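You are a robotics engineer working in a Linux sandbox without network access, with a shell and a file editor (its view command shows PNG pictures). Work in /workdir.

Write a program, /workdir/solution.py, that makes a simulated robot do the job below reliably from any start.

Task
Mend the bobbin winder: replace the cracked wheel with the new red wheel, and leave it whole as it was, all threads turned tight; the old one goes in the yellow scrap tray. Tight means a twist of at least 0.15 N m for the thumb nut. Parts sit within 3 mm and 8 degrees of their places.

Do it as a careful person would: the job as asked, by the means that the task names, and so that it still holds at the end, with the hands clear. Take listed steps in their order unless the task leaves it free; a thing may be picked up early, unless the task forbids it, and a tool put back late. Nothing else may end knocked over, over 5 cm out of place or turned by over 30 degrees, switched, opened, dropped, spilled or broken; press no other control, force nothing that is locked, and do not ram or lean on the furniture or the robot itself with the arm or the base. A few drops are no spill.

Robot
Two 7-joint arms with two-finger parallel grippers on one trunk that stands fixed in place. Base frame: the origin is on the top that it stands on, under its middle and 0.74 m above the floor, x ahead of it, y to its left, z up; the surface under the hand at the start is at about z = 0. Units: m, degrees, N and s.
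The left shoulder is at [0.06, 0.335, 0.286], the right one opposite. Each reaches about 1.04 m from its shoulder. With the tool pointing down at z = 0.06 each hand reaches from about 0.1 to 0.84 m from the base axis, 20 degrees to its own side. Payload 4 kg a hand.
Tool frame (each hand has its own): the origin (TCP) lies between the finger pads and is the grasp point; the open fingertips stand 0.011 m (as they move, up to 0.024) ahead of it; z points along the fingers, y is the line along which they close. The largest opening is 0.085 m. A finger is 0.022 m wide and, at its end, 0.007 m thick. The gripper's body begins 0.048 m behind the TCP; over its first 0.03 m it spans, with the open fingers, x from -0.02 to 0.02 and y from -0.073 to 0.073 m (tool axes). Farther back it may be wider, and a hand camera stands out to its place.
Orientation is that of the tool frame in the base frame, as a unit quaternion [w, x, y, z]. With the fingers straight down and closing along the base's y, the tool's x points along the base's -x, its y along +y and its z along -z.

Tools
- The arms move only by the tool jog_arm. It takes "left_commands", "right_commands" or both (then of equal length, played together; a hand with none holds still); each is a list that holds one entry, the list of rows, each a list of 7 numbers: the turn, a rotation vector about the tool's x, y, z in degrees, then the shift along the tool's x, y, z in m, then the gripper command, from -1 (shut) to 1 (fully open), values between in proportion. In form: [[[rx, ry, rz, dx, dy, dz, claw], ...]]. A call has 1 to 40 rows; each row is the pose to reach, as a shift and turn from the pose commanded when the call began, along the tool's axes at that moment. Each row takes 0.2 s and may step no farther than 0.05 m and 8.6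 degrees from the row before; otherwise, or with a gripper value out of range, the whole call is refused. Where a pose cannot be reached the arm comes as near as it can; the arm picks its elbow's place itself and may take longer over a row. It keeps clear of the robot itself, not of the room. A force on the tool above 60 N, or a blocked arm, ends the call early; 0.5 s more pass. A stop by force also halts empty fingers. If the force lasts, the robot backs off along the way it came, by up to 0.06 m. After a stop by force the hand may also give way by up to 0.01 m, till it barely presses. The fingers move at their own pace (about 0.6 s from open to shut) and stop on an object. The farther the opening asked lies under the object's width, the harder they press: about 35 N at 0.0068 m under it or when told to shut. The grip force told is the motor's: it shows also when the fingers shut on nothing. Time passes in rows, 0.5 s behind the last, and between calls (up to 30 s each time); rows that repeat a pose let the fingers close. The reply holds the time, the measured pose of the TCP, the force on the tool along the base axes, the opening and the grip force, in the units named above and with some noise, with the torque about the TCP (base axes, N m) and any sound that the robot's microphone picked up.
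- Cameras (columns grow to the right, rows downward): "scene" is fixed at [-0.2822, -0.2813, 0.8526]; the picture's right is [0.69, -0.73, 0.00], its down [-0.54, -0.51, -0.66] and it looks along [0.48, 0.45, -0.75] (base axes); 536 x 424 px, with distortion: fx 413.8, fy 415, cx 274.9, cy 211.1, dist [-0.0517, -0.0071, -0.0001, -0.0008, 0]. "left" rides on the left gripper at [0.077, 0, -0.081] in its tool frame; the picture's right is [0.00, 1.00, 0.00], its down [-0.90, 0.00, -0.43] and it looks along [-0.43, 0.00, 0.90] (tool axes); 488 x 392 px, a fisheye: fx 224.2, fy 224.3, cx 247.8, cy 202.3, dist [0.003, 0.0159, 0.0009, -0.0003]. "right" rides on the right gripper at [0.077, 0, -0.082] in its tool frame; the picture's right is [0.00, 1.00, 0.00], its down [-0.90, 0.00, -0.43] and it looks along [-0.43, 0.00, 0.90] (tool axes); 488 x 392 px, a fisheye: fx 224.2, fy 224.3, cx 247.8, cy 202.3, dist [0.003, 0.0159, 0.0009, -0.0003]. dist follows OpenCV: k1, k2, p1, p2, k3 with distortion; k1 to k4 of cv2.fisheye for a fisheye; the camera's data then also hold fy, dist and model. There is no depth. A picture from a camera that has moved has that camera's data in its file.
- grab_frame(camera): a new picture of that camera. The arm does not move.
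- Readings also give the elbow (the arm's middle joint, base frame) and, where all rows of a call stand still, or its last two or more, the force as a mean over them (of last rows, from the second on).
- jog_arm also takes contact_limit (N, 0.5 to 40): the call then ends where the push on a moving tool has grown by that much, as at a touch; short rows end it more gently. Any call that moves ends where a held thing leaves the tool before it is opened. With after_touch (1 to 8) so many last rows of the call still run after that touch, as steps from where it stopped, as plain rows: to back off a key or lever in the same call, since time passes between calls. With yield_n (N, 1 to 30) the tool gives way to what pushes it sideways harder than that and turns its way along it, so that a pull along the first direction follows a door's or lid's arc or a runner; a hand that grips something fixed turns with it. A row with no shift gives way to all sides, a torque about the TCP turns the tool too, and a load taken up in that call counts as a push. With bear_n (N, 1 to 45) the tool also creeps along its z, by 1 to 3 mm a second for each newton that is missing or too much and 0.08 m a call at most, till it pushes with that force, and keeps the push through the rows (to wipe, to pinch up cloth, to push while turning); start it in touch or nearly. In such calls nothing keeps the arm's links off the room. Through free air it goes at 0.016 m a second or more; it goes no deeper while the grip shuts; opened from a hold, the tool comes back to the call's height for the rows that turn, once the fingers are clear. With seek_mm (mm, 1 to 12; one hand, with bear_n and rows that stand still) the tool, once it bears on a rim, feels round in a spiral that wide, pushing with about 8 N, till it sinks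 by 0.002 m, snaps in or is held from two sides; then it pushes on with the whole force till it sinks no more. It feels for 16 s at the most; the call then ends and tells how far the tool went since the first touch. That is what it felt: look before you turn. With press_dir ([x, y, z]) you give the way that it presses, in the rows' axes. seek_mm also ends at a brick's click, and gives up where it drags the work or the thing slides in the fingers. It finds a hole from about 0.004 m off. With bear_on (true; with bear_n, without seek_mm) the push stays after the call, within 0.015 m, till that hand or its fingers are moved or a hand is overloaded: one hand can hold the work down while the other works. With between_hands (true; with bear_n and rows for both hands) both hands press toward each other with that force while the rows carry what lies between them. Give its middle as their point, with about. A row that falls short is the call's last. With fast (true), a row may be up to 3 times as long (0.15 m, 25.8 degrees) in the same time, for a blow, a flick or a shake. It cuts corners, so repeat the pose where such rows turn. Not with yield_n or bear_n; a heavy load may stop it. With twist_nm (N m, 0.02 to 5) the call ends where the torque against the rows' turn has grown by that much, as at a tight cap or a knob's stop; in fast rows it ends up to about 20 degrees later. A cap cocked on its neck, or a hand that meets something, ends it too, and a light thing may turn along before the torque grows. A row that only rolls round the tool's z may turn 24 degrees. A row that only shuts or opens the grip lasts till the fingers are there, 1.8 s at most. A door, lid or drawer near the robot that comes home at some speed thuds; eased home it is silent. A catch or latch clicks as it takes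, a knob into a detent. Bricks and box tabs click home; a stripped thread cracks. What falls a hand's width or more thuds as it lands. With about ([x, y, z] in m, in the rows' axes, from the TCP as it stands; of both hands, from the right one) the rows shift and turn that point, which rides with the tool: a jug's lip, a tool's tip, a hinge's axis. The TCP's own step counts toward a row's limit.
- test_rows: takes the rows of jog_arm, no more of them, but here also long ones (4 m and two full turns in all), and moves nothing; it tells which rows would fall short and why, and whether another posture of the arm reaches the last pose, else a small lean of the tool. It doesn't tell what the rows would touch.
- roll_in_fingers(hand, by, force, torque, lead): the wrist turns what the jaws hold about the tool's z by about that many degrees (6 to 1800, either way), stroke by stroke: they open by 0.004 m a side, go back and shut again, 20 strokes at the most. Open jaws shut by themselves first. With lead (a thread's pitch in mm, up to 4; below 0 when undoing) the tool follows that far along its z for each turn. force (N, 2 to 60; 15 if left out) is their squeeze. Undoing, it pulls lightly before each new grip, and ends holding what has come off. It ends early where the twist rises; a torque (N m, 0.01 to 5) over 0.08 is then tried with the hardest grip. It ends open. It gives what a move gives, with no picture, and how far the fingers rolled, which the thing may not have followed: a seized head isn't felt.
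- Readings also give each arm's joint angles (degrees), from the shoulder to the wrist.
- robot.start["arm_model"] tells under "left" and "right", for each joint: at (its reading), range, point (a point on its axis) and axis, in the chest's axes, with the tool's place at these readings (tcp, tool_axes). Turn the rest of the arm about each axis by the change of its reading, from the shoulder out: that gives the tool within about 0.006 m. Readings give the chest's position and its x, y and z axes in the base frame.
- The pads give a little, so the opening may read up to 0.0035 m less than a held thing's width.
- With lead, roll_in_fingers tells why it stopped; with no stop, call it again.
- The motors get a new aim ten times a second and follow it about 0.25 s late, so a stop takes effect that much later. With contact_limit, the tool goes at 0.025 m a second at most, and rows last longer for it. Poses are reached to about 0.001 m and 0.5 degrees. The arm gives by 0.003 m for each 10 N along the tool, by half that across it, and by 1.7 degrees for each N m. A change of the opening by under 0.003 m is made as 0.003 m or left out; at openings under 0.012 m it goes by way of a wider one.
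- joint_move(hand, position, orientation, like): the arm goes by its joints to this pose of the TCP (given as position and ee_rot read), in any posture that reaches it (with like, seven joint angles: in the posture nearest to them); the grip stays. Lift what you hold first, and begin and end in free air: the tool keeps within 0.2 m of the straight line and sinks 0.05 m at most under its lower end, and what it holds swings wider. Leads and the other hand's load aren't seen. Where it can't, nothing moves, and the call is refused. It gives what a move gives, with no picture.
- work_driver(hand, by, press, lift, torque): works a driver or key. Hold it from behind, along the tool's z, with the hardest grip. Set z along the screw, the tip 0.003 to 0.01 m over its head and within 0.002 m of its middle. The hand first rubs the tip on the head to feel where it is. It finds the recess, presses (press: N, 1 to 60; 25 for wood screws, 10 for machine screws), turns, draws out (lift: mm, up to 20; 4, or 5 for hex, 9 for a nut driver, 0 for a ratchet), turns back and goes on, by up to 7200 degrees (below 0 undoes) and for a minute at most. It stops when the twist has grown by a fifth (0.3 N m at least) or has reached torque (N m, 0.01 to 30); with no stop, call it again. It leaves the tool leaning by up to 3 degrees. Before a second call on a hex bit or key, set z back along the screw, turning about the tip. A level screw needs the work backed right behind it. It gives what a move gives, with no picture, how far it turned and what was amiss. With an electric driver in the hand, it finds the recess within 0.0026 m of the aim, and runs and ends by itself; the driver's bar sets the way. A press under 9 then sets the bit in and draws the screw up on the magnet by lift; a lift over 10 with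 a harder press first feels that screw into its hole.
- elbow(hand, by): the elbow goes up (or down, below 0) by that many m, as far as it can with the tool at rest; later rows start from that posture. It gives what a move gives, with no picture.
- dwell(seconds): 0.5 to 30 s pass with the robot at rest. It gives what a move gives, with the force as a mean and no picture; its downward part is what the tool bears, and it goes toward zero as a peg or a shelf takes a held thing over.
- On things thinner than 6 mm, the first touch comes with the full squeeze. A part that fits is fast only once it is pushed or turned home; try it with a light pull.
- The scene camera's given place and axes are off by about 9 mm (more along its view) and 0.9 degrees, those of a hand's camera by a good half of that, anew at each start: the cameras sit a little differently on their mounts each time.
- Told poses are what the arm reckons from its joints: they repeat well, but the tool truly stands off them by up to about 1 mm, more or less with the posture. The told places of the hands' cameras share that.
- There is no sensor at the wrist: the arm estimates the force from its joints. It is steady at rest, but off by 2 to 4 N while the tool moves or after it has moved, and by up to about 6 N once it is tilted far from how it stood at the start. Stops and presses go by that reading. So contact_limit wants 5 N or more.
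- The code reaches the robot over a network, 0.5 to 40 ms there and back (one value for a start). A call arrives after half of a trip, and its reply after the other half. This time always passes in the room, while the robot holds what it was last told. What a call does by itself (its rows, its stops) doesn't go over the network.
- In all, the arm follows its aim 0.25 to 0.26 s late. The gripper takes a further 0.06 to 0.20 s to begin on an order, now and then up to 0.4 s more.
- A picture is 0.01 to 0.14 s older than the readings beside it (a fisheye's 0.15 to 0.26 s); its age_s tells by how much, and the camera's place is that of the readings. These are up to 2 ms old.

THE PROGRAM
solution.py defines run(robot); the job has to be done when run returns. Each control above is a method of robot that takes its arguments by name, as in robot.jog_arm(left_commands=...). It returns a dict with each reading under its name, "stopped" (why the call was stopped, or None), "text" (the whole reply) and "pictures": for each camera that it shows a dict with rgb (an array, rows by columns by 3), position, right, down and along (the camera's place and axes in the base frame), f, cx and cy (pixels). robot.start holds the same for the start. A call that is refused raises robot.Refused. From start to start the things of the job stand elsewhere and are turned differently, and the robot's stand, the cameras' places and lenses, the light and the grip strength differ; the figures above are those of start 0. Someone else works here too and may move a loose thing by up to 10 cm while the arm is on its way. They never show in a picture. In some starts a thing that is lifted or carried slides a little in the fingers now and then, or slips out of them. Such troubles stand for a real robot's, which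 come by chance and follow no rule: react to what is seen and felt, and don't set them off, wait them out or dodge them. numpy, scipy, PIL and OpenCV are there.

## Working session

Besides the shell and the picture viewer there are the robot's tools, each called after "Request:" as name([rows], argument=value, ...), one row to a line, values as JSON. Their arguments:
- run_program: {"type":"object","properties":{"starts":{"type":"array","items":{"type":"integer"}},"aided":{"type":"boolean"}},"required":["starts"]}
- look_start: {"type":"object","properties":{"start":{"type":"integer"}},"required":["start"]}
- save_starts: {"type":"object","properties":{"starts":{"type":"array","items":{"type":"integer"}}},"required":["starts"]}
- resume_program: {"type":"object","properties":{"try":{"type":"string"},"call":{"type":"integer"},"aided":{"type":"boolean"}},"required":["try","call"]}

Start 0 reads:
time_s: 0.0
left_position: [0.3731, 0.5043, 0.3386]
left_ee_rot: [0.001, 0.0, 1.0, 0.001]
left_wrist_force: [0.0, 0.0, 0.0]
left_wrist_torque: [0.0, 0.0, 0.0]
left_gripper_width: 0.0853
left_finger_force: 0.1
left_joint angles: [-1.8, 6.6, 31.5, 94.5, -3.5, 79.8, -146.3]
left_elbow: [0.111, 0.338, 0.703]
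right_position: [0.3761, 0.0187, 0.3421]
right_ee_rot: [0.0, 0.0, 1.0, 0.001]
right_wrist_force: [0.0, 0.0, 0.0]
right_wrist_torque: [0.0, 0.0, 0.0]
right_gripper_width: 0.0853
right_finger_force: 0.1
right_joint angles: [48.5, 21.9, 1.3, 72.6, -0.5, 85.4, 132.8]
right_elbow: [0.168, -0.2159, 0.6759]
chest position: [0.0, -0.0001, 0.2858]
chest axes: [[1.0, 0.0, 0.0], [0.0, 1.0, 0.0], [0.0, 0.0, 1.0]]
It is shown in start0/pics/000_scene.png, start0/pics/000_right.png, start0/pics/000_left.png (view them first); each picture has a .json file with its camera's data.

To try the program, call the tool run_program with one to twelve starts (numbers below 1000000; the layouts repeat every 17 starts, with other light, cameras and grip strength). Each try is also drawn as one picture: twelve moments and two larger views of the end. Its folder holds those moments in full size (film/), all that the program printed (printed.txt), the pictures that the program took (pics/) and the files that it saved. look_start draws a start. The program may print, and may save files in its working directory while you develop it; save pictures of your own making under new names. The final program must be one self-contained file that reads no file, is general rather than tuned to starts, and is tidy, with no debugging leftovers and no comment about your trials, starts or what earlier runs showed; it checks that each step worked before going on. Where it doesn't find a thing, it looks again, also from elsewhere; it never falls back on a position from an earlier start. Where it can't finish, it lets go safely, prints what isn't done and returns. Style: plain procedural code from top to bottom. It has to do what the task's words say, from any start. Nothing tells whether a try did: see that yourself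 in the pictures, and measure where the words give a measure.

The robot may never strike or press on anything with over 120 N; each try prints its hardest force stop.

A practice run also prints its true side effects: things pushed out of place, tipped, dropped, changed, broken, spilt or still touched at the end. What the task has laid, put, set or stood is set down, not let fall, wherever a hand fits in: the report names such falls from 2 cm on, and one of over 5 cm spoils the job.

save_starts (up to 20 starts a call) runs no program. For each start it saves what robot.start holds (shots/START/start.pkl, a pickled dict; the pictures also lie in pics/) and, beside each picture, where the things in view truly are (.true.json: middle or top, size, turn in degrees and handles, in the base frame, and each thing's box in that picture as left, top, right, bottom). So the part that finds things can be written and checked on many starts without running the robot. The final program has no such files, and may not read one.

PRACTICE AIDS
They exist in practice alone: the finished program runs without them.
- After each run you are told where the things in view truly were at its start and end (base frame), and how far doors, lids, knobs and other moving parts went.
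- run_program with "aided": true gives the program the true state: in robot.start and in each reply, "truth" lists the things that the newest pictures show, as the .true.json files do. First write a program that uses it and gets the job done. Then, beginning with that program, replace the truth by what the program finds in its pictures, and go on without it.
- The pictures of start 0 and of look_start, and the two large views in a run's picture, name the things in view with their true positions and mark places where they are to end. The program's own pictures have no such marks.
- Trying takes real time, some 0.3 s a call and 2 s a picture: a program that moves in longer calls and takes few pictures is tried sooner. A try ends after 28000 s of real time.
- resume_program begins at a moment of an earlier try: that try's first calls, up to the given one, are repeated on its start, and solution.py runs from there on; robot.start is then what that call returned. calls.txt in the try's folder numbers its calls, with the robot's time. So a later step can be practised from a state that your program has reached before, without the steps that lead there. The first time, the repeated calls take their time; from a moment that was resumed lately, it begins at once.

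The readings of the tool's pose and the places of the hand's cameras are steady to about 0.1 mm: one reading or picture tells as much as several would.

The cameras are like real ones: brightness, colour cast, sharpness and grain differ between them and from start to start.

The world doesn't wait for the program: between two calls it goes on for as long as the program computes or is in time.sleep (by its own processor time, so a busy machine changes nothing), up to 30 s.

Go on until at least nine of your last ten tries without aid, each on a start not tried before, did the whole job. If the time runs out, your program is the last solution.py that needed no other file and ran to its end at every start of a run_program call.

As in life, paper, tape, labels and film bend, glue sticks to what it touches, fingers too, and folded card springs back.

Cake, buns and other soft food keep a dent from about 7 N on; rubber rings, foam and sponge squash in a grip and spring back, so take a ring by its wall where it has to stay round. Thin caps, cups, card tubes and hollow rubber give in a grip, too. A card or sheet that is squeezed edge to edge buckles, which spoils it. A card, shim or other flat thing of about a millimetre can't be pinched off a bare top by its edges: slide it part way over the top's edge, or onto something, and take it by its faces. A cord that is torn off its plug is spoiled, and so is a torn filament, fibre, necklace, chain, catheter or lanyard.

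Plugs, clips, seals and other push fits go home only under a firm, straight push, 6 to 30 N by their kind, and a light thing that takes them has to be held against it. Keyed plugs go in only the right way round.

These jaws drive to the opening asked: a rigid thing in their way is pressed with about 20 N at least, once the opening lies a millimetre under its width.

```bash
cd /workdir; ls -laR . | head -50; for f in start0/pics/*.json; do echo $f; cat $f; echo; done; nproc; free -g; python3 -c "import cv2, scipy, numpy; print(cv2.__version__, scipy.__version__, numpy.__version__)"; pip list 2>/dev/null
```

```text
.:
total 16
drwxr-xr-x  4 agent agent 4096 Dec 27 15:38 .
drwxr-xr-x 22 root  root  4096 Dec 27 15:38 ..
drwxr-xr-x  2 agent agent 4096 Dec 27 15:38 pics
drwxr-xr-x  3 agent agent 4096 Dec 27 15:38 start0

./pics:
total 8
drwxr-xr-x 2 agent agent 4096 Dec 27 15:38 .
drwxr-xr-x 4 agent agent 4096 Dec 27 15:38 ..

./start0:
total 12
drwxr-xr-x 3 agent agent 4096 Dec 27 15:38 .
drwxr-xr-x 4 agent agent 4096 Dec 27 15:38 ..
drwxr-xr-x 2 agent agent 4096 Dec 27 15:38 pics

./start0/pics:
total 896
drwxr-xr-x 2 agent agent   4096 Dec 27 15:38 .
drwxr-xr-x 3 agent agent   4096 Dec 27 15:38 ..
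-rw-r--r-- 1 agent agent    268 Jan  1  1970 000_left.json
-rw-r--r-- 1 agent agent 280944 Jan  1  1970 000_left.png
-rw-r--r-- 1 agent agent    268 Jan  1  1970 000_right.json
-rw-r--r-- 1 agent agent 249489 Jan  1  1970 000_right.png
-rw-r--r-- 1 agent agent    281 Jan  1  1970 000_scene.json
-rw-r--r-- 1 agent agent 362918 Jan  1  1970 000_scene.png
start0/pics/000_left.json
{"position": [0.2966, 0.504, 0.4194], "right": [-0.0015, 1.0, 0.0015], "down": [0.9032, 0.0006, 0.4294], "along": [0.4294, 0.002, -0.9032], "f": 224.2, "cx": 247.8, "cy": 202.3, "fy": 224.3, "dist": [0.003, 0.0159, 0.0009, -0.0003], "model": "fisheye", "age_s": 0.233}
start0/pics/000_right.json
{"position": [0.299, 0.0188, 0.4235], "right": [-0.0015, 1.0, 0.001], "down": [0.9035, 0.0009, 0.4287], "along": [0.4287, 0.0016, -0.9035], "f": 224.2, "cx": 247.8, "cy": 202.3, "fy": 224.3, "dist": [0.003, 0.0159, 0.0009, -0.0003], "model": "fisheye", "age_s": 0.224}
start0/pics/000_scene.json
{"position": [-0.2822, -0.2813, 0.8526], "right": [0.6851, -0.7285, 0.0], "down": [-0.5448, -0.5123, -0.6639], "along": [0.4836, 0.4548, -0.7478], "f": 413.8, "cx": 274.9, "cy": 211.1, "fy": 415.0, "dist": [-0.0517, -0.0071, -0.0001, -0.0008, 0], "model": "radial", "age_s": 0.028}
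2
               total        used        free      shared  buff/cache   available
Mem:               3           0           3           0           0           3
Swap:              0           0           0
4.12.0 1.16.1 2.3.5
```

View /workdir/start0/pics/000_scene.png

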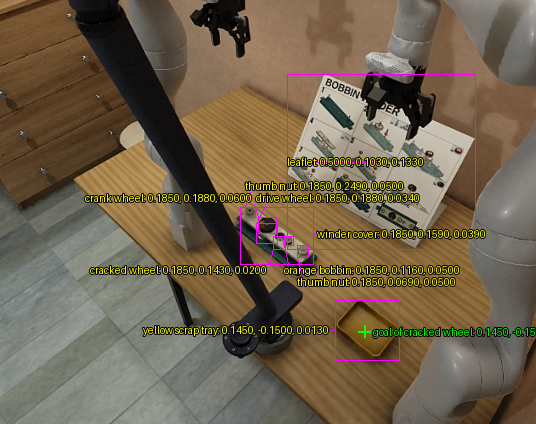

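View /workdir/start0/pics/000_right.png

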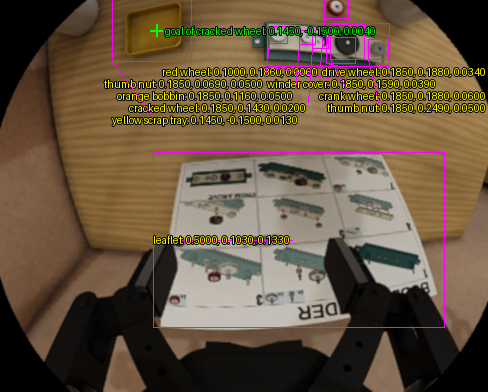

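View /workdir/start0/pics/000_left.png

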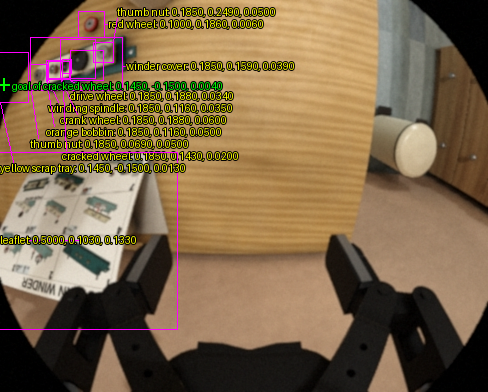

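Request:
save_starts(starts=[0,1,2,3,4,5,6,7,8,9,10,11,12,13,14,15,16])

```text
shots/0: start.pkl, pics/000_scene.true.json, pics/000_right.true.json, pics/000_left.true.json
shots/1: start.pkl, pics/000_scene.true.json, pics/000_right.true.json, pics/000_left.true.json
shots/2: start.pkl, pics/000_scene.true.json, pics/000_right.true.json, pics/000_left.true.json
shots/3: start.pkl, pics/000_scene.true.json, pics/000_right.true.json, pics/000_left.true.json
shots/4: start.pkl, pics/000_scene.true.json, pics/000_right.true.json, pics/000_left.true.json
shots/5: start.pkl, pics/000_scene.true.json, pics/000_right.true.json, pics/000_left.true.json
shots/6: start.pkl, pics/000_scene.true.json, pics/000_right.true.json, pics/000_left.true.json
shots/7: start.pkl, pics/000_scene.true.json, pics/000_right.true.json, pics/000_left.true.json
shots/8: start.pkl, pics/000_scene.true.json, pics/000_right.true.json, pics/000_left.true.json
shots/9: start.pkl, pics/000_scene.true.json, pics/000_right.true.json, pics/000_left.true.json
shots/10: start.pkl, pics/000_scene.true.json, pics/000_right.true.json, pics/000_left.true.json
shots/11: start.pkl, pics/000_scene.true.json, pics/000_right.true.json, pics/000_left.true.json
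shots/12: start.pkl, pics/000_scene.true.json, pics/000_right.true.json, pics/000_left.true.json
shots/13: start.pkl, pics/000_scene.true.json, pics/000_right.true.json, pics/000_left.true.json
shots/14: start.pkl, pics/000_scene.true.json, pics/000_right.true.json, pics/000_left.true.json
shots/15: start.pkl, pics/000_scene.true.json, pics/000_right.true.json, pics/000_left.true.json
shots/16: start.pkl, pics/000_scene.true.json, pics/000_right.true.json, pics/000_left.true.json
```

```bash
cd /workdir; ls shots/0 shots/0/pics; cat shots/0/pics/000_right.true.json; echo; cat shots/0/pics/000_scene.true.json; python3 -c "
import pickle
d=pickle.load(open('shots/0/start.pkl','rb'))
for k,v in d.items():
    if k=='pictures':
        for c,p in v.items(): print(c,{a:(b if a!='rgb' else b.shape) for a,b in p.items()})
    else: print(k,':',v)
"
```

```text
shots/0:
pics
start.pkl

shots/0/pics:
000_left.json
000_left.png
000_left.true.json
000_right.json
000_right.png
000_right.true.json
000_scene.json
000_scene.png
000_scene.true.json
{"time_s": 0.0, "things": [{"name": "drive wheel", "centre": [0.185, 0.188, 0.034], "size": [0.056, 0.056, 0.04], "yaw": -90.0, "tilt": 0, "foot_top_z": [0.014, 0.054], "box": [326, 37, 355, 63]}, {"name": "winding spindle", "centre": [0.185, 0.116, 0.035], "size": [0.018, 0.018, 0.043], "yaw": -90.0, "tilt": 0, "foot_top_z": [0.014, 0.057]}, {"name": "red wheel", "centre": [0.1, 0.186, 0.006], "size": [0.034, 0.034, 0.012], "yaw": -117.0, "tilt": 0, "foot_top_z": [0.0, 0.012], "box": [324, -4, 348, 18]}, {"name": "winder cover", "centre": [0.185, 0.159, 0.039], "size": [0.208, 0.044, 0.009], "yaw": -90.0, "tilt": 0, "foot_top_z": [0.034, 0.043], "box": [267, 23, 389, 66]}, {"name": "crank wheel", "centre": [0.185, 0.188, 0.06], "size": [0.04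, 0.047, 0.032], "yaw": -90.0, "tilt": 0, "foot_top_z": [0.044, 0.076], "box": [330, 24, 364, 59]}, {"name": "orange bobbin", "centre": [0.185, 0.116, 0.05], "size": [0.02, 0.019, 0.012], "yaw": -90.0, "tilt": 0, "foot_top_z": [0.044, 0.055], "box": [299, 30, 315, 44]}, {"name": "thumb nut", "centre": [0.185, 0.249, 0.05], "size": [0.026, 0.026, 0.014], "yaw": -90.0, "tilt": 0, "foot_top_z": [0.043, 0.057], "box": [368, 39, 388, 59]}, {"name": "thumb nut", "centre": [0.185, 0.069, 0.05], "size": [0.026, 0.026, 0.014], "yaw": -90.0, "tilt": 0, "foot_top_z": [0.043, 0.057], "box": [269, 26, 287, 43]}, {"name": "cracked wheel", "centre": [0.185, 0.143, 0.02], "size": [0.034, 0.034, 0.012], "yaw": -90.0, "tilt": 0, "foot_top_z": [0.014, 0.026], "box": [312, 33, 328, 48]}, {"name": "winder scrap", "top": [0.145, -0.15, 0.004], "size": [0.104, 0.084], "yaw": -90.0}, {"name": "leaflet", "centre": [0.5, 0.103, 0.133], "size": [0.42, 0.193, 0.265], "yaw": -87.0, "tilt": 0, "foot_top_z": [0.0, 0.265], "box": [153, 152, 444, 327]}, {"name": "yellow scrap tray", "centre": [0.145, -0.15, 0.013], "size": [0.11, 0.09, 0.025], "yaw": -90.0, "tilt": 0, "foot_top_z": [0.0, 0.025], "box": [112, -1, 191, 61]}]}
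{"time_s": 0.0, "things": [{"name": "drive wheel", "centre": [0.185, 0.188, 0.034], "size": [0.056, 0.056, 0.04], "yaw": -90.0, "tilt": 0, "foot_top_z": [0.014, 0.054], "box": [256, 223, 277, 243]}, {"name": "winding spindle", "centre": [0.185, 0.116, 0.035], "size": [0.018, 0.018, 0.043], "yaw": -90.0, "tilt": 0, "foot_top_z": [0.014, 0.057]}, {"name": "red wheel", "centre": [0.1, 0.186, 0.006], "size": [0.034, 0.034, 0.012], "yaw": -117.0, "tilt": 0, "foot_top_z": [0.0, 0.012]}, {"name": "winder cover", "centre": [0.185, 0.159, 0.039], "size": [0.208, 0.044, 0.009], "yaw": -90.0, "tilt": 0, "foot_top_z": [0.034, 0.043], "box": [240, 207, 313, 264]}, {"name": "crank wheel", "centre": [0.185, 0.188, 0.06], "size": [0.04, 0.047, 0.032], "yaw": -90.0, "tilt": 0, "foot_top_z": [0.044, 0.076], "box": [258, 217, 276, 233]}, {"name": "orange bobbin", "centre": [0.185, 0.116, 0.05], "size": [0.02, 0.019, 0.012], "yaw": -90.0, "tilt": 0, "foot_top_z": [0.044, 0.055], "box": [284, 236, 293, 245]}, {"name": "thumb nut", "centre": [0.185, 0.249, 0.05], "size": [0.026, 0.026, 0.014], "yaw": -90.0, "tilt": 0, "foot_top_z": [0.043, 0.057], "box": [245, 207, 255, 217]}, {"name": "thumb nut", "centre": [0.185, 0.069, 0.05], "size": [0.026, 0.026, 0.014], "yaw": -90.0, "tilt": 0, "foot_top_z": [0.043, 0.057], "box": [297, 245, 308, 257]}, {"name": "cracked wheel", "centre": [0.185, 0.143, 0.02], "size": [0.034, 0.034, 0.012], "yaw": -90.0, "tilt": 0, "foot_top_z": [0.014, 0.026], "box": [273, 236, 285, 249]}, {"name": "winder scrap", "top": [0.145, -0.15, 0.004], "size": [0.104, 0.084], "yaw": -90.0}, {"name": "leaflet", "centre": [0.5, 0.103, 0.133], "size": [0.42, 0.193, 0.265], "yaw": -87.0, "tilt": 0, "foot_top_z": [0.0, 0.265], "box": [287, 74, 475, 249]}, {"name": "yellow scrap tray",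 "centre": [0.145, -0.15, 0.013], "size": [0.11, 0.09, 0.025], "yaw": -90.0, "tilt": 0, "foot_top_z": [0.0, 0.025], "box": [335, 300, 399, 360]}]}stopped : None
text : time_s: 0.0
left_position: [0.3731, 0.5043, 0.3386]
left_ee_rot: [0.001, 0.0, 1.0, 0.001]
left_wrist_force: [0.0, 0.0, 0.0]
left_wrist_torque: [0.0, 0.0, 0.0]
left_gripper_width: 0.0853
left_finger_force: 0.1
left_joint angles: [-1.8, 6.6, 31.5, 94.5, -3.5, 79.8, -146.3]
left_elbow: [0.111, 0.338, 0.703]
right_position: [0.3761, 0.0187, 0.3421]
right_ee_rot: [0.0, 0.0, 1.0, 0.001]
right_wrist_force: [0.0, 0.0, 0.0]
right_wrist_torque: [0.0, 0.0, 0.0]
right_gripper_width: 0.0853
right_finger_force: 0.1
right_joint angles: [48.5, 21.9, 1.3, 72.6, -0.5, 85.4, 132.8]
right_elbow: [0.168, -0.2159, 0.6759]
chest position: [0.0, -0.0001, 0.2858]
chest axes: [[1.0, 0.0, 0.0], [0.0, 1.0, 0.0], [0.0, 0.0, 1.0]]
time_s : 0.0
left_position : [0.3731, 0.5043, 0.3386]
left_ee_rot : [0.001, 0.0, 1.0, 0.001]
left_wrist_force : [0.0, 0.0, 0.0]
left_wrist_torque : [0.0, 0.0, 0.0]
left_gripper_width : 0.0853
left_finger_force : 0.1
left_joint angles : [-1.8, 6.6, 31.5, 94.5, -3.5, 79.8, -146.3]
left_elbow : [0.111, 0.338, 0.703]
right_position : [0.3761, 0.0187, 0.3421]
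right_ee_rot : [0.0, 0.0, 1.0, 0.001]
right_wrist_force : [0.0, 0.0, 0.0]
right_wrist_torque : [0.0, 0.0, 0.0]
right_gripper_width : 0.0853
right_finger_force : 0.1
right_joint angles : [48.5, 21.9, 1.3, 72.6, -0.5, 85.4, 132.8]
right_elbow : [0.168, -0.2159, 0.6759]
chest position : [0.0, -0.0001, 0.2858]
chest axes : [[1.0, 0.0, 0.0], [0.0, 1.0, 0.0], [0.0, 0.0, 1.0]]
scene {'position': array([-0.2822, -0.2813,  0.8526]), 'right': array([ 0.6851, -0.7285,  0.    ]), 'down': array([-0.5448, -0.5123, -0.6639]), 'along': array([ 0.4836,  0.4548, -0.7478]), 'f': 413.8, 'cx': 274.9, 'cy': 211.1, 'fy': 415.0, 'dist': array([-0.0517, -0.0071, -0.0001, -0.0008,  0.    ]), 'model': 'radial', 'age_s': 0.028, 'rgb': (424, 536, 3)}
right {'position': array([0.299 , 0.0188, 0.4235]), 'right': array([-0.0015,  1.    ,  0.001 ]), 'down': array([9.035e-01, 9.000e-04, 4.287e-01]), 'along': array([ 0.4287,  0.0016, -0.9035]), 'f': 224.2, 'cx': 247.8, 'cy': 202.3, 'fy': 224.3, 'dist': array([ 0.003 ,  0.0159,  0.0009, -0.0003]), 'model': 'fisheye', 'age_s': 0.224, 'rgb': (392, 488, 3)}
left {'position': array([0.2966, 0.504 , 0.4194]), 'right': array([-0.0015,  1.    ,  0.0015]), 'down': array([9.032e-01, 6.000e-04, 4.294e-01]), 'along': array([ 0.4294,  0.002 , -0.9032]), 'f': 224.2, 'cx': 247.8, 'cy': 202.3, 'fy': 224.3, 'dist': array([ 0.003 ,  0.0159,  0.0009, -0.0003]), 'model': 'fisheye', 'age_s': 0.233, 'rgb': (392, 488, 3)}
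arm_model : {'left': {'at': [-1.77, 6.58, 31.45, 94.46, -3.47, 79.84, -146.34], 'range': [[-175.0, 175.0], [-126.0, 126.0], [-175.0, 175.0], [2.0, 145.0], [-175.0, 175.0], [-117.0, 117.0], [-175.0, 175.0]], 'point': [[0.06, 0.33, -0.1283], [0.0598, 0.3354, 0.0], [0.0837, 0.3425, 0.209], [0.1113, 0.3379, 0.4176], [0.2856, 0.4463, 0.3809], [0.3725, 0.504, 0.3624], [0.3728, 0.5041, 0.1949]], 'axis': [[0.0, 0.0, -1.0], [-0.0309, 0.9995, 0.0], [0.1145, 0.0035, 0.9934], [-0.5445, 0.8366, 0.0598], [0.8195, 0.5458, -0.1746], [-0.5543, 0.8323, 0.0002], [0.0015, 0.0013, -1.0]], 'slides': [False, False, False, False, False, False, False], 'tcp': [0.373, 0.5042, 0.0529], 'tool_axes': [[-1.0, -0.0001, -0.0015], [-0.0001, 1.0, 0.0013], [0.0015, 0.0013, -1.0]]}, 'right': {'at': [48.46, 21.85, 1.3, 72.65, -0.5, 85.45, 132.79], 'range': [[-175.0, 175.0], [-126.0, 126.0], [-175.0, 175.0], [2.0, 145.0], [-175.0, 175.0], [-117.0, 117.0], [-175.0, 175.0]], 'point': [[0.06, -0.33, -0.1283], [0.064, -0.3336, 0.0], [0.1207, -0.2792, 0.1953], [0.168, -0.2163, 0.3905], [0.3044, -0.0594, 0.3741], [0.376, 0.0182, 0.3658], [0.376, 0.0185, 0.1984]], 'axis': [[0.0, 0.0, 1.0], [-0.7485, 0.6632, 0.0], [-0.2468, -0.2786, -0.9282], [-0.7344, 0.6787, -0.0084], [-0.6771, -0.7317, 0.0783], [-0.7339, 0.6792, 0.0003], [-0.0005, -0.0009, 1.0]], 'slides': [False, False, False, False, False, False, False], 'tcp': [0.376, 0.0186, 0.0563], 'tool_axes': [[-1.0, -0.0002, -0.0005], [-0.0002, 1.0, 0.0009], [0.0005, 0.0009, -1.0]]}}
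```

```bash
cd /workdir; cat > lay.py <<'E'
import json,glob,pickle,sys
for s in range(17):
    th={}
    for c in ['scene','right','left']:
        d=json.load(open(f'shots/{s}/pics/000_{c}.true.json'))
        for t in d['things']:
            th[(t['name'],tuple(t.get('centre',t.get('top'))))]=t
    d=pickle.load(open(f'shots/{s}/start.pkl','rb'))
    print('start',s,'L',d['left_position'],'R',d['right_position'],'chest',d['chest position'],'cam',d['pictures']['scene']['position'])
    for k in sorted(th):
        t=th[k]; print('    ',k,t['size'],t['yaw'],t.get('tilt'),t.get('foot_top_z'))
E
python3 lay.py
```

```text
start 0 L [0.3731, 0.5043, 0.3386] R [0.3761, 0.0187, 0.3421] chest [0.0, -0.0001, 0.2858] cam [-0.2822 -0.2813  0.8526]
     ('cracked wheel', (0.185, 0.143, 0.02)) [0.034, 0.034, 0.012] -90.0 0 [0.014, 0.026]
     ('crank wheel', (0.185, 0.188, 0.06)) [0.04, 0.047, 0.032] -90.0 0 [0.044, 0.076]
     ('drive wheel', (0.185, 0.188, 0.034)) [0.056, 0.056, 0.04] -90.0 0 [0.014, 0.054]
     ('leaflet', (0.5, 0.103, 0.133)) [0.42, 0.193, 0.265] -87.0 0 [0.0, 0.265]
     ('orange bobbin', (0.185, 0.116, 0.05)) [0.02, 0.019, 0.012] -90.0 0 [0.044, 0.055]
     ('red wheel', (0.1, 0.186, 0.006)) [0.034, 0.034, 0.012] -117.0 0 [0.0, 0.012]
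     ('thumb nut', (0.185, 0.069, 0.05)) [0.026, 0.026, 0.014] -90.0 0 [0.043, 0.057]
     ('thumb nut', (0.185, 0.249, 0.05)) [0.026, 0.026, 0.014] -90.0 0 [0.043, 0.057]
     ('winder cover', (0.185, 0.159, 0.039)) [0.208, 0.044, 0.009] -90.0 0 [0.034, 0.043]
     ('winder scrap', (0.145, -0.15, 0.004)) [0.104, 0.084] -90.0 None None
     ('winding spindle', (0.185, 0.116, 0.035)) [0.018, 0.018, 0.043] -90.0 0 [0.014, 0.057]
     ('yellow scrap tray', (0.145, -0.15, 0.013)) [0.11, 0.09, 0.025] -90.0 0 [0.0, 0.025]
start 1 L [0.4555, -0.0622, 0.3662] R [0.3588, -0.4935, 0.3357] chest [0.0001, 0.0001, 0.2858] cam [-0.3749 -0.1628  0.73  ]
     ('cracked wheel', (0.242, -0.263, 0.02)) [0.034, 0.034, 0.012] -45.0 0 [0.014, 0.026]
     ('crank wheel', (0.21, -0.231, 0.06)) [0.04, 0.047, 0.032] -45.0 0 [0.044, 0.076]
     ('drive wheel', (0.21, -0.231, 0.034)) [0.056, 0.056, 0.04] -45.0 0 [0.014, 0.054]
     ('leaflet', (0.413, -0.079, 0.133)) [0.42, 0.193, 0.265] -33.0 0 [0.0, 0.265]
     ('orange bobbin', (0.261, -0.282, 0.05)) [0.02, 0.019, 0.012] -45.0 0 [0.044, 0.055]
     ('red wheel', (0.001, -0.168, 0.006)) [0.034, 0.034, 0.012] -28.0 0 [0.0, 0.012]
     ('thumb nut', (0.167, -0.188, 0.05)) [0.026, 0.026, 0.014] -45.0 0 [0.043, 0.057]
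     ('thumb nut', (0.294, -0.315, 0.05)) [0.026, 0.026, 0.014] -45.0 0 [0.043, 0.057]
     ('winder cover', (0.23, -0.252, 0.039)) [0.208, 0.044, 0.009] -45.0 0 [0.034, 0.043]
     ('winder scrap', (0.421, -0.499, 0.004)) [0.104, 0.084] -45.0 None None
     ('yellow scrap tray', (0.421, -0.499, 0.013)) [0.11, 0.09, 0.025] -45.0 0 [0.0, 0.025]
start 2 L [0.4592, -0.018, 0.3668] R [0.4369, -0.5167, 0.3112] chest [-0.0, -0.0, 0.2858] cam [ 0.2818 -0.8688  0.7753]
     ('cracked wheel', (0.242, -0.263, 0.02)) [0.034, 0.034, 0.012] -45.0 0 [0.014, 0.026]
     ('crank wheel', (0.21, -0.231, 0.06)) [0.04, 0.047, 0.032] -45.0 0 [0.044, 0.076]
     ('drive wheel', (0.21, -0.231, 0.034)) [0.056, 0.056, 0.04] -45.0 0 [0.014, 0.054]
     ('leaflet', (0.371, -0.116, 0.133)) [0.42, 0.193, 0.265] -45.0 0 [0.0, 0.265]
     ('orange bobbin', (0.261, -0.282, 0.05)) [0.02, 0.019, 0.012] -45.0 0 [0.044, 0.055]
     ('red wheel', (0.073, -0.126, 0.006)) [0.034, 0.034, 0.012] 15.0 0 [0.0, 0.012]
     ('thumb nut', (0.167, -0.188, 0.05)) [0.026, 0.026, 0.014] -45.0 0 [0.043, 0.057]
     ('thumb nut', (0.294, -0.315, 0.05)) [0.026, 0.026, 0.014] -45.0 0 [0.043, 0.057]
     ('winder cover', (0.23, -0.252, 0.039)) [0.208, 0.044, 0.009] -45.0 0 [0.034, 0.043]
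     ('winder scrap', (0.367, -0.378, 0.004)) [0.104, 0.084] 32.0 None None
     ('yellow scrap tray', (0.367, -0.378, 0.013)) [0.11, 0.09, 0.025] 32.0 0 [0.0, 0.025]
start 3 L [0.4147, 0.6279, 0.2795] R [0.372, 0.0553, 0.3179] chest [-0.0002, -0.0001, 0.2857] cam [-0.5058  0.6175  0.8437]
     ('cracked wheel', (0.185, 0.143, 0.02)) [0.034, 0.034, 0.012] -90.0 0 [0.014, 0.026]
     ('crank wheel', (0.185, 0.188, 0.06)) [0.04, 0.047, 0.032] -90.0 0 [0.044, 0.076]
     ('drive wheel', (0.185, 0.188, 0.034)) [0.056, 0.056, 0.04] -90.0 0 [0.014, 0.054]
     ('leaflet', (0.478, 0.202, 0.133)) [0.42, 0.193, 0.265] -80.0 0 [0.0, 0.265]
     ('orange bobbin', (0.185, 0.116, 0.05)) [0.02, 0.019, 0.012] -90.0 0 [0.044, 0.055]
     ('red wheel', (0.003, 0.21, 0.006)) [0.034, 0.034, 0.012] 159.0 0 [0.0, 0.012]
     ('thumb nut', (0.185, 0.069, 0.05)) [0.026, 0.026, 0.014] -90.0 0 [0.043, 0.057]
     ('thumb nut', (0.185, 0.249, 0.05)) [0.026, 0.026, 0.014] -90.0 0 [0.043, 0.057]
     ('winder cover', (0.185, 0.159, 0.039)) [0.208, 0.044, 0.009] -90.0 0 [0.034, 0.043]
     ('winder scrap', (0.145, -0.15, 0.004)) [0.104, 0.084] -90.0 None None
     ('winding spindle', (0.185, 0.116, 0.035)) [0.018, 0.018, 0.043] -90.0 0 [0.014, 0.057]
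     ('yellow scrap tray', (0.145, -0.15, 0.013)) [0.11, 0.09, 0.025] -90.0 0 [0.0, 0.025]
start 4 L [0.4578, -0.0407, 0.3667] R [0.4341, -0.6134, 0.2594] chest [-0.0001, -0.0, 0.286] cam [-0.171  -0.2838  0.8659]
     ('cracked wheel', (0.242, -0.263, 0.02)) [0.034, 0.034, 0.012] -45.0 0 [0.014, 0.026]
     ('crank wheel', (0.21, -0.231, 0.06)) [0.04, 0.047, 0.032] -45.0 0 [0.044, 0.076]
     ('drive wheel', (0.21, -0.231, 0.034)) [0.056, 0.056, 0.04] -45.0 0 [0.014, 0.054]
     ('leaflet', (0.456, -0.109, 0.133)) [0.42, 0.193, 0.265] -46.0 0 [0.0, 0.265]
     ('orange bobbin', (0.261, -0.282, 0.05)) [0.02, 0.019, 0.012] -45.0 0 [0.044, 0.055]
     ('red wheel', (0.302, -0.199, 0.006)) [0.034, 0.034, 0.012] -90.0 0 [0.0, 0.012]
     ('thumb nut', (0.167, -0.188, 0.05)) [0.026, 0.026, 0.014] -45.0 0 [0.043, 0.057]
     ('thumb nut', (0.294, -0.315, 0.05)) [0.026, 0.026, 0.014] -45.0 0 [0.043, 0.057]
     ('winder cover', (0.23, -0.252, 0.039)) [0.208, 0.044, 0.009] -45.0 0 [0.034, 0.043]
     ('winder scrap', (0.205, -0.373, 0.004)) [0.104, 0.084] -129.0 None None
     ('yellow scrap tray', (0.205, -0.373, 0.013)) [0.11, 0.09, 0.025] -129.0 0 [0.0, 0.025]
start 5 L [0.4547, -0.0688, 0.3666] R [0.4072, -0.477, 0.3024] chest [-0.0002, 0.0002, 0.2858] cam [-0.4174 -0.2473  0.6333]
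     ('cracked wheel', (0.242, -0.263, 0.02)) [0.034, 0.034, 0.012] -45.0 0 [0.014, 0.026]
     ('crank wheel', (0.21, -0.231, 0.06)) [0.04, 0.047, 0.032] -45.0 0 [0.044, 0.076]
     ('drive wheel', (0.21, -0.231, 0.034)) [0.056, 0.056, 0.04] -45.0 0 [0.014, 0.054]
     ('leaflet', (0.414, -0.051, 0.133)) [0.42, 0.193, 0.265] -41.0 0 [0.0, 0.265]
     ('orange bobbin', (0.261, -0.282, 0.05)) [0.02, 0.019, 0.012] -45.0 0 [0.044, 0.055]
     ('red wheel', (0.061, -0.168, 0.006)) [0.034, 0.034, 0.012] 33.0 0 [0.0, 0.012]
     ('thumb nut', (0.167, -0.188, 0.05)) [0.026, 0.026, 0.014] -45.0 0 [0.043, 0.057]
     ('thumb nut', (0.294, -0.315, 0.05)) [0.026, 0.026, 0.014] -45.0 0 [0.043, 0.057]
     ('winder cover', (0.23, -0.252, 0.039)) [0.208, 0.044, 0.009] -45.0 0 [0.034, 0.043]
     ('winder scrap', (0.386, -0.348, 0.004)) [0.104, 0.084] 81.0 None None
     ('yellow scrap tray', (0.386, -0.348, 0.013)) [0.11, 0.09, 0.025] 81.0 0 [0.0, 0.025]
start 6 L [0.4579, -0.0406, 0.3662] R [0.4922, -0.607, 0.2853] chest [-0.0, -0.0001, 0.2858] cam [-0.2533 -0.1447  0.7504]
     ('cracked wheel', (0.242, -0.263, 0.02)) [0.034, 0.034, 0.012] -45.0 0 [0.014, 0.026]
     ('crank wheel', (0.21, -0.231, 0.06)) [0.04, 0.047, 0.032] -45.0 0 [0.044, 0.076]
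     ('drive wheel', (0.21, -0.231, 0.034)) [0.056, 0.056, 0.04] -45.0 0 [0.014, 0.054]
     ('leaflet', (0.352, -0.044, 0.133)) [0.42, 0.193, 0.265] -48.0 0 [0.0, 0.265]
     ('orange bobbin', (0.261, -0.282, 0.05)) [0.02, 0.019, 0.012] -45.0 0 [0.044, 0.055]
     ('red wheel', (0.263, -0.176, 0.006)) [0.034, 0.034, 0.012] -139.0 0 [0.0, 0.012]
     ('thumb nut', (0.167, -0.188, 0.05)) [0.026, 0.026, 0.014] -45.0 0 [0.043, 0.057]
     ('thumb nut', (0.294, -0.315, 0.05)) [0.026, 0.026, 0.014] -45.0 0 [0.043, 0.057]
     ('winder cover', (0.23, -0.252, 0.039)) [0.208, 0.044, 0.009] -45.0 0 [0.034, 0.043]
     ('winder scrap', (0.421, -0.499, 0.004)) [0.104, 0.084] -45.0 None None
     ('winding spindle', (0.261, -0.282, 0.035)) [0.018, 0.018, 0.043] -45.0 0 [0.014, 0.057]
     ('yellow scrap tray', (0.421, -0.499, 0.013)) [0.11, 0.09, 0.025] -45.0 0 [0.0, 0.025]
start 7 L [0.4562, -0.0591, 0.3621] R [0.3696, -0.5057, 0.3459] chest [0.0001, 0.0, 0.2859] cam [-0.2585 -0.06    0.8153]
     ('cracked wheel', (0.242, -0.263, 0.02)) [0.034, 0.034, 0.012] -45.0 0 [0.014, 0.026]
     ('crank wheel', (0.21, -0.231, 0.06)) [0.04, 0.047, 0.032] -45.0 0 [0.044, 0.076]
     ('drive wheel', (0.21, -0.231, 0.034)) [0.056, 0.056, 0.04] -45.0 0 [0.014, 0.054]
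     ('leaflet', (0.365, 0.015, 0.133)) [0.42, 0.193, 0.265] -62.0 0 [0.0, 0.265]
     ('orange bobbin', (0.261, -0.282, 0.05)) [0.02, 0.019, 0.012] -45.0 0 [0.044, 0.055]
     ('red wheel', (0.089, -0.113, 0.006)) [0.034, 0.034, 0.012] -41.0 0 [0.0, 0.012]
     ('thumb nut', (0.167, -0.188, 0.05)) [0.026, 0.026, 0.014] -45.0 0 [0.043, 0.057]
     ('thumb nut', (0.294, -0.315, 0.05)) [0.026, 0.026, 0.014] -45.0 0 [0.043, 0.057]
     ('winder cover', (0.23, -0.252, 0.039)) [0.208, 0.044, 0.009] -45.0 0 [0.034, 0.043]
     ('winder scrap', (0.421, -0.499, 0.004)) [0.104, 0.084] -45.0 None None
     ('yellow scrap tray', (0.421, -0.499, 0.013)) [0.11, 0.09, 0.025] -45.0 0 [0.0, 0.025]
start 8 L [0.3691, -0.0716, 0.3416] R [0.4859, -0.5117, 0.3135] chest [-0.0001, -0.0, 0.2858] cam [-0.5273 -0.2716  1.0401]
     ('cracked wheel', (0.242, -0.263, 0.02)) [0.034, 0.034, 0.012] -45.0 0 [0.014, 0.026]
     ('crank wheel', (0.21, -0.231, 0.06)) [0.04, 0.047, 0.032] -45.0 0 [0.044, 0.076]
     ('drive wheel', (0.21, -0.231, 0.034)) [0.056, 0.056, 0.04] -45.0 0 [0.014, 0.054]
     ('leaflet', (0.447, -0.081, 0.133)) [0.42, 0.193, 0.265] -36.0 0 [0.0, 0.265]
     ('orange bobbin', (0.261, -0.282, 0.05)) [0.02, 0.019, 0.012] -45.0 0 [0.044, 0.055]
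     ('red wheel', (0.146, -0.084, 0.006)) [0.034, 0.034, 0.012] -178.0 0 [0.0, 0.012]
     ('thumb nut', (0.167, -0.188, 0.05)) [0.026, 0.026, 0.014] -45.0 0 [0.043, 0.057]
     ('thumb nut', (0.294, -0.315, 0.05)) [0.026, 0.026, 0.014] -45.0 0 [0.043, 0.057]
     ('winder cover', (0.231, -0.252, 0.039)) [0.208, 0.044, 0.009] -45.0 0 [0.034, 0.043]
     ('winder scrap', (0.421, -0.499, 0.004)) [0.104, 0.084] -45.0 None None
     ('yellow scrap tray', (0.421, -0.499, 0.013)) [0.11, 0.09, 0.025] -45.0 0 [0.0, 0.025]
start 9 L [0.4593, -0.0214, 0.3633] R [0.3865, -0.4931, 0.3542] chest [-0.0, -0.0001, 0.2859] cam [-0.1913 -0.2894  0.8363]
     ('cracked wheel', (0.242, -0.263, 0.02)) [0.034, 0.034, 0.012] -45.0 0 [0.014, 0.026]
     ('crank wheel', (0.21, -0.231, 0.06)) [0.04, 0.047, 0.032] -45.0 0 [0.044, 0.076]
     ('drive wheel', (0.21, -0.231, 0.034)) [0.056, 0.056, 0.04] -45.0 0 [0.014, 0.054]
     ('leaflet', (0.526, -0.128, 0.133)) [0.42, 0.193, 0.265] -38.0 0 [0.0, 0.265]
     ('orange bobbin', (0.261, -0.282, 0.05)) [0.02, 0.019, 0.012] -45.0 0 [0.044, 0.055]
     ('red wheel', (0.246, -0.123, 0.006)) [0.034, 0.034, 0.012] -38.0 0 [0.0, 0.012]
     ('thumb nut', (0.167, -0.188, 0.05)) [0.026, 0.026, 0.014] -45.0 0 [0.043, 0.057]
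     ('thumb nut', (0.294, -0.315, 0.05)) [0.026, 0.026, 0.014] -45.0 0 [0.043, 0.057]
     ('winder cover', (0.23, -0.252, 0.039)) [0.208, 0.044, 0.009] -45.0 0 [0.034, 0.043]
     ('winder scrap', (0.421, -0.499, 0.004)) [0.104, 0.084] -45.0 None None
     ('yellow scrap tray', (0.421, -0.499, 0.013)) [0.11, 0.09, 0.025] -45.0 0 [0.0, 0.025]
start 10 L [0.3685, 0.4573, 0.3237] R [0.376, 0.0095, 0.3567] chest [-0.0001, -0.0001, 0.2857] cam [-0.3175 -0.4045  0.7597]
     ('cracked wheel', (0.185, 0.043, 0.02)) [0.034, 0.034, 0.012] -90.0 0 [0.014, 0.026]
     ('crank wheel', (0.185, 0.088, 0.06)) [0.04, 0.047, 0.032] -90.0 0 [0.044, 0.076]
     ('drive wheel', (0.185, 0.088, 0.034)) [0.056, 0.056, 0.04] -90.0 0 [0.014, 0.054]
     ('leaflet', (0.477, -0.052, 0.133)) [0.42, 0.193, 0.265] -97.0 0 [0.0, 0.265]
     ('orange bobbin', (0.185, 0.016, 0.05)) [0.02, 0.019, 0.012] -90.0 0 [0.044, 0.055]
     ('red wheel', (0.029, 0.205, 0.006)) [0.034, 0.034, 0.012] -111.0 0 [0.0, 0.012]
     ('thumb nut', (0.185, -0.031, 0.05)) [0.026, 0.026, 0.014] -90.0 0 [0.043, 0.057]
     ('thumb nut', (0.185, 0.149, 0.05)) [0.026, 0.026, 0.014] -90.0 0 [0.043, 0.057]
     ('winder cover', (0.185, 0.059, 0.039)) [0.208, 0.044, 0.009] -90.0 0 [0.034, 0.043]
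     ('winder scrap', (0.233, -0.113, 0.004)) [0.104, 0.084] 50.0 None None
     ('winding spindle', (0.185, 0.016, 0.035)) [0.018, 0.018, 0.043] -90.0 0 [0.014, 0.057]
     ('yellow scrap tray', (0.233, -0.113, 0.013)) [0.11, 0.09, 0.025] 50.0 0 [0.0, 0.025]
start 11 L [0.4527, -0.0766, 0.3664] R [0.4029, -0.4259, 0.3008] chest [-0.0, -0.0001, 0.2858] cam [-0.422  -0.0939  0.5802]
     ('cracked wheel', (0.242, -0.263, 0.02)) [0.034, 0.034, 0.012] -45.0 0 [0.014, 0.026]
     ('crank wheel', (0.21, -0.231, 0.06)) [0.04, 0.047, 0.032] -45.0 0 [0.044, 0.076]
     ('drive wheel', (0.21, -0.231, 0.034)) [0.056, 0.056, 0.04] -45.0 0 [0.014, 0.054]
     ('leaflet', (0.328, -0.098, 0.133)) [0.42, 0.193, 0.265] -36.0 0 [0.0, 0.265]
     ('orange bobbin', (0.261, -0.282, 0.05)) [0.02, 0.019, 0.012] -45.0 0 [0.044, 0.055]
     ('red wheel', (0.172, -0.412, 0.006)) [0.034, 0.034, 0.012] 58.0 0 [0.0, 0.012]
     ('thumb nut', (0.167, -0.188, 0.05)) [0.026, 0.026, 0.014] -45.0 0 [0.043, 0.057]
     ('thumb nut', (0.294, -0.315, 0.05)) [0.026, 0.026, 0.014] -45.0 0 [0.043, 0.057]
     ('winder cover', (0.23, -0.252, 0.039)) [0.208, 0.044, 0.009] -45.0 0 [0.034, 0.043]
     ('winder scrap', (0.421, -0.499, 0.004)) [0.104, 0.084] -45.0 None None
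     ('yellow scrap tray', (0.421, -0.499, 0.013)) [0.11, 0.09, 0.025] -45.0 0 [0.0, 0.025]
start 12 L [0.4577, -0.0419, 0.3669] R [0.3679, -0.5072, 0.3326] chest [-0.0, 0.0001, 0.2857] cam [-0.8807 -0.1535  0.3617]
     ('cracked wheel', (0.242, -0.263, 0.02)) [0.034, 0.034, 0.012] -45.0 0 [0.014, 0.026]
     ('crank wheel', (0.21, -0.231, 0.06)) [0.04, 0.047, 0.032] -45.0 0 [0.044, 0.076]
     ('drive wheel', (0.21, -0.231, 0.034)) [0.056, 0.056, 0.04] -45.0 0 [0.014, 0.054]
     ('leaflet', (0.386, -0.111, 0.133)) [0.42, 0.193, 0.265] -38.0 0 [0.0, 0.265]
     ('orange bobbin', (0.261, -0.282, 0.05)) [0.02, 0.019, 0.012] -45.0 0 [0.044, 0.055]
     ('red wheel', (0.047, -0.17, 0.006)) [0.034, 0.034, 0.012] 28.0 0 [0.0, 0.012]
     ('thumb nut', (0.167, -0.188, 0.05)) [0.026, 0.026, 0.014] -45.0 0 [0.043, 0.057]
     ('thumb nut', (0.294, -0.315, 0.05)) [0.026, 0.026, 0.014] -45.0 0 [0.043, 0.057]
     ('winder cover', (0.23, -0.252, 0.039)) [0.208, 0.044, 0.009] -45.0 0 [0.034, 0.043]
     ('winder scrap', (0.421, -0.499, 0.004)) [0.104, 0.084] -45.0 None None
     ('winding spindle', (0.261, -0.282, 0.035)) [0.018, 0.018, 0.043] -45.0 0 [0.014, 0.057]
     ('yellow scrap tray', (0.421, -0.499, 0.013)) [0.11, 0.09, 0.025] -45.0 0 [0.0, 0.025]
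start 13 L [0.4561, -0.0589, 0.3663] R [0.4575, -0.5972, 0.2908] chest [0.0001, 0.0001, 0.286] cam [-0.2682 -0.0224  0.6977]
     ('cracked wheel', (0.242, -0.263, 0.02)) [0.034, 0.034, 0.012] -45.0 0 [0.014, 0.026]
     ('crank wheel', (0.21, -0.231, 0.06)) [0.04, 0.047, 0.032] -45.0 0 [0.044, 0.076]
     ('drive wheel', (0.21, -0.231, 0.034)) [0.056, 0.056, 0.04] -45.0 0 [0.014, 0.054]
     ('leaflet', (0.493, -0.141, 0.133)) [0.42, 0.193, 0.265] -60.0 0 [0.0, 0.265]
     ('orange bobbin', (0.261, -0.282, 0.05)) [0.02, 0.019, 0.012] -45.0 0 [0.044, 0.055]
     ('red wheel', (0.157, -0.094, 0.006)) [0.034, 0.034, 0.012] 34.0 0 [0.0, 0.012]
     ('thumb nut', (0.167, -0.188, 0.05)) [0.026, 0.026, 0.014] -45.0 0 [0.043, 0.057]
     ('thumb nut', (0.294, -0.315, 0.05)) [0.026, 0.026, 0.014] -45.0 0 [0.043, 0.057]
     ('winder cover', (0.23, -0.252, 0.039)) [0.208, 0.044, 0.009] -45.0 0 [0.034, 0.043]
     ('winder scrap', (0.421, -0.499, 0.004)) [0.104, 0.084] -45.0 None None
     ('yellow scrap tray', (0.421, -0.499, 0.013)) [0.11, 0.09, 0.025] -45.0 0 [0.0, 0.025]
start 14 L [0.4767, 0.5016, 0.2684] R [0.374, 0.039, 0.325] chest [-0.0, 0.0001, 0.2858] cam [-0.1411  0.0162  1.0687]
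     ('cracked wheel', (0.185, 0.143, 0.02)) [0.034, 0.034, 0.012] -90.0 0 [0.014, 0.026]
     ('crank wheel', (0.185, 0.188, 0.06)) [0.04, 0.047, 0.032] -90.0 0 [0.044, 0.076]
     ('drive wheel', (0.185, 0.188, 0.034)) [0.056, 0.056, 0.04] -90.0 0 [0.014, 0.054]
     ('leaflet', (0.494, 0.206, 0.133)) [0.42, 0.193, 0.265] -86.0 0 [0.0, 0.265]
     ('orange bobbin', (0.185, 0.116, 0.05)) [0.02, 0.019, 0.012] -90.0 0 [0.044, 0.055]
     ('red wheel', (0.049, 0.192, 0.006)) [0.034, 0.034, 0.012] 152.0 0 [0.0, 0.012]
     ('thumb nut', (0.185, 0.069, 0.05)) [0.026, 0.026, 0.014] -90.0 0 [0.043, 0.057]
     ('thumb nut', (0.185, 0.249, 0.05)) [0.026, 0.026, 0.014] -90.0 0 [0.043, 0.057]
     ('winder cover', (0.185, 0.159, 0.039)) [0.208, 0.044, 0.009] -90.0 0 [0.034, 0.043]
     ('winder scrap', (0.145, -0.15, 0.004)) [0.104, 0.084] -90.0 None None
     ('winding spindle', (0.185, 0.116, 0.035)) [0.018, 0.018, 0.043] -90.0 0 [0.014, 0.057]
     ('yellow scrap tray', (0.145, -0.15, 0.013)) [0.11, 0.09, 0.025] -90.0 0 [0.0, 0.025]
start 15 L [0.4581, -0.0427, 0.3665] R [0.3735, -0.5769, 0.3669] chest [0.0001, 0.0001, 0.2859] cam [-0.3463 -0.1599  0.6998]
     ('cracked wheel', (0.242, -0.263, 0.02)) [0.034, 0.034, 0.012] -45.0 0 [0.014, 0.026]
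     ('crank wheel', (0.21, -0.231, 0.06)) [0.04, 0.047, 0.032] -45.0 0 [0.044, 0.076]
     ('drive wheel', (0.21, -0.231, 0.034)) [0.056, 0.056, 0.04] -45.0 0 [0.014, 0.054]
     ('leaflet', (0.451, -0.039, 0.133)) [0.42, 0.193, 0.265] -34.0 0 [0.0, 0.265]
     ('orange bobbin', (0.261, -0.282, 0.05)) [0.02, 0.019, 0.012] -45.0 0 [0.044, 0.055]
     ('red wheel', (0.08, -0.096, 0.006)) [0.034, 0.034, 0.012] -12.0 0 [0.0, 0.012]
     ('thumb nut', (0.167, -0.188, 0.05)) [0.026, 0.026, 0.014] -45.0 0 [0.043, 0.057]
     ('thumb nut', (0.294, -0.315, 0.05)) [0.026, 0.026, 0.014] -45.0 0 [0.043, 0.057]
     ('winder cover', (0.23, -0.252, 0.039)) [0.208, 0.044, 0.009] -45.0 0 [0.034, 0.043]
     ('winder scrap', (0.284, -0.416, 0.004)) [0.104, 0.084] -63.0 None None
     ('yellow scrap tray', (0.284, -0.416, 0.013)) [0.11, 0.09, 0.025] -63.0 0 [0.0, 0.025]
start 16 L [0.4593, -0.0164, 0.3664] R [0.4241, -0.6343, 0.2772] chest [0.0, -0.0001, 0.2861] cam [-0.6994 -0.181   0.8536]
     ('cracked wheel', (0.242, -0.263, 0.02)) [0.034, 0.034, 0.012] -45.0 0 [0.014, 0.026]
     ('crank wheel', (0.21, -0.231, 0.06)) [0.04, 0.047, 0.032] -45.0 0 [0.044, 0.076]
     ('drive wheel', (0.21, -0.231, 0.034)) [0.056, 0.056, 0.04] -45.0 0 [0.014, 0.054]
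     ('leaflet', (0.349, -0.142, 0.133)) [0.42, 0.193, 0.265] -45.0 0 [0.0, 0.265]
     ('orange bobbin', (0.261, -0.282, 0.05)) [0.02, 0.019, 0.012] -45.0 0 [0.044, 0.055]
     ('red wheel', (0.065, -0.193, 0.006)) [0.034, 0.034, 0.012] 80.0 0 [0.0, 0.012]
     ('thumb nut', (0.167, -0.188, 0.05)) [0.026, 0.026, 0.014] -45.0 0 [0.043, 0.057]
     ('thumb nut', (0.294, -0.315, 0.05)) [0.026, 0.026, 0.014] -45.0 0 [0.043, 0.057]
     ('winder cover', (0.23, -0.252, 0.039)) [0.208, 0.044, 0.009] -45.0 0 [0.034, 0.043]
     ('winder scrap', (0.311, -0.409, 0.004)) [0.104, 0.084] -171.0 None None
     ('yellow scrap tray', (0.311, -0.409, 0.013)) [0.11, 0.09, 0.025] -171.0 0 [0.0, 0.025]
```

```bash
cd /workdir; mkdir -p v; cat > mont.py <<'E'
import cv2,numpy as np,sys
def mont(ims,cols,scale=1):
    h=max(i.shape[0] for i in ims); w=max(i.shape[1] for i in ims)
    rows=(len(ims)+cols-1)//cols
    M=np.zeros((h*rows,w*cols,3),np.uint8)
    for k,i in enumerate(ims):
        M[k//cols*h:k//cols*h+i.shape[0],k%cols*w:k%cols*w+i.shape[1]]=i
    if scale!=1: M=cv2.resize(M,None,fx=scale,fy=scale,interpolation=cv2.INTER_CUBIC if scale>1 else cv2.INTER_AREA)
    return M
if __name__=='__main__':
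    out=sys.argv[1]; cols=int(sys.argv[2]); sc=float(sys.argv[3])
    ims=[]
    for f in sys.argv[4:]:
        im=cv2.imread(f); cv2.putText(im,f[-28:],(2,12),0,0.4,(0,255,255),1); ims.append(im)
    cv2.imwrite(out,mont(ims,cols,sc))
E
python3 mont.py v/a.png 3 1 shots/{0,1,2,3,4,5,6,7,8}/pics/000_scene.png
python3 mont.py v/b.png 3 1 shots/{9,10,11,12,13,14,15,16}/pics/000_scene.png
```

```text
(no output)
```

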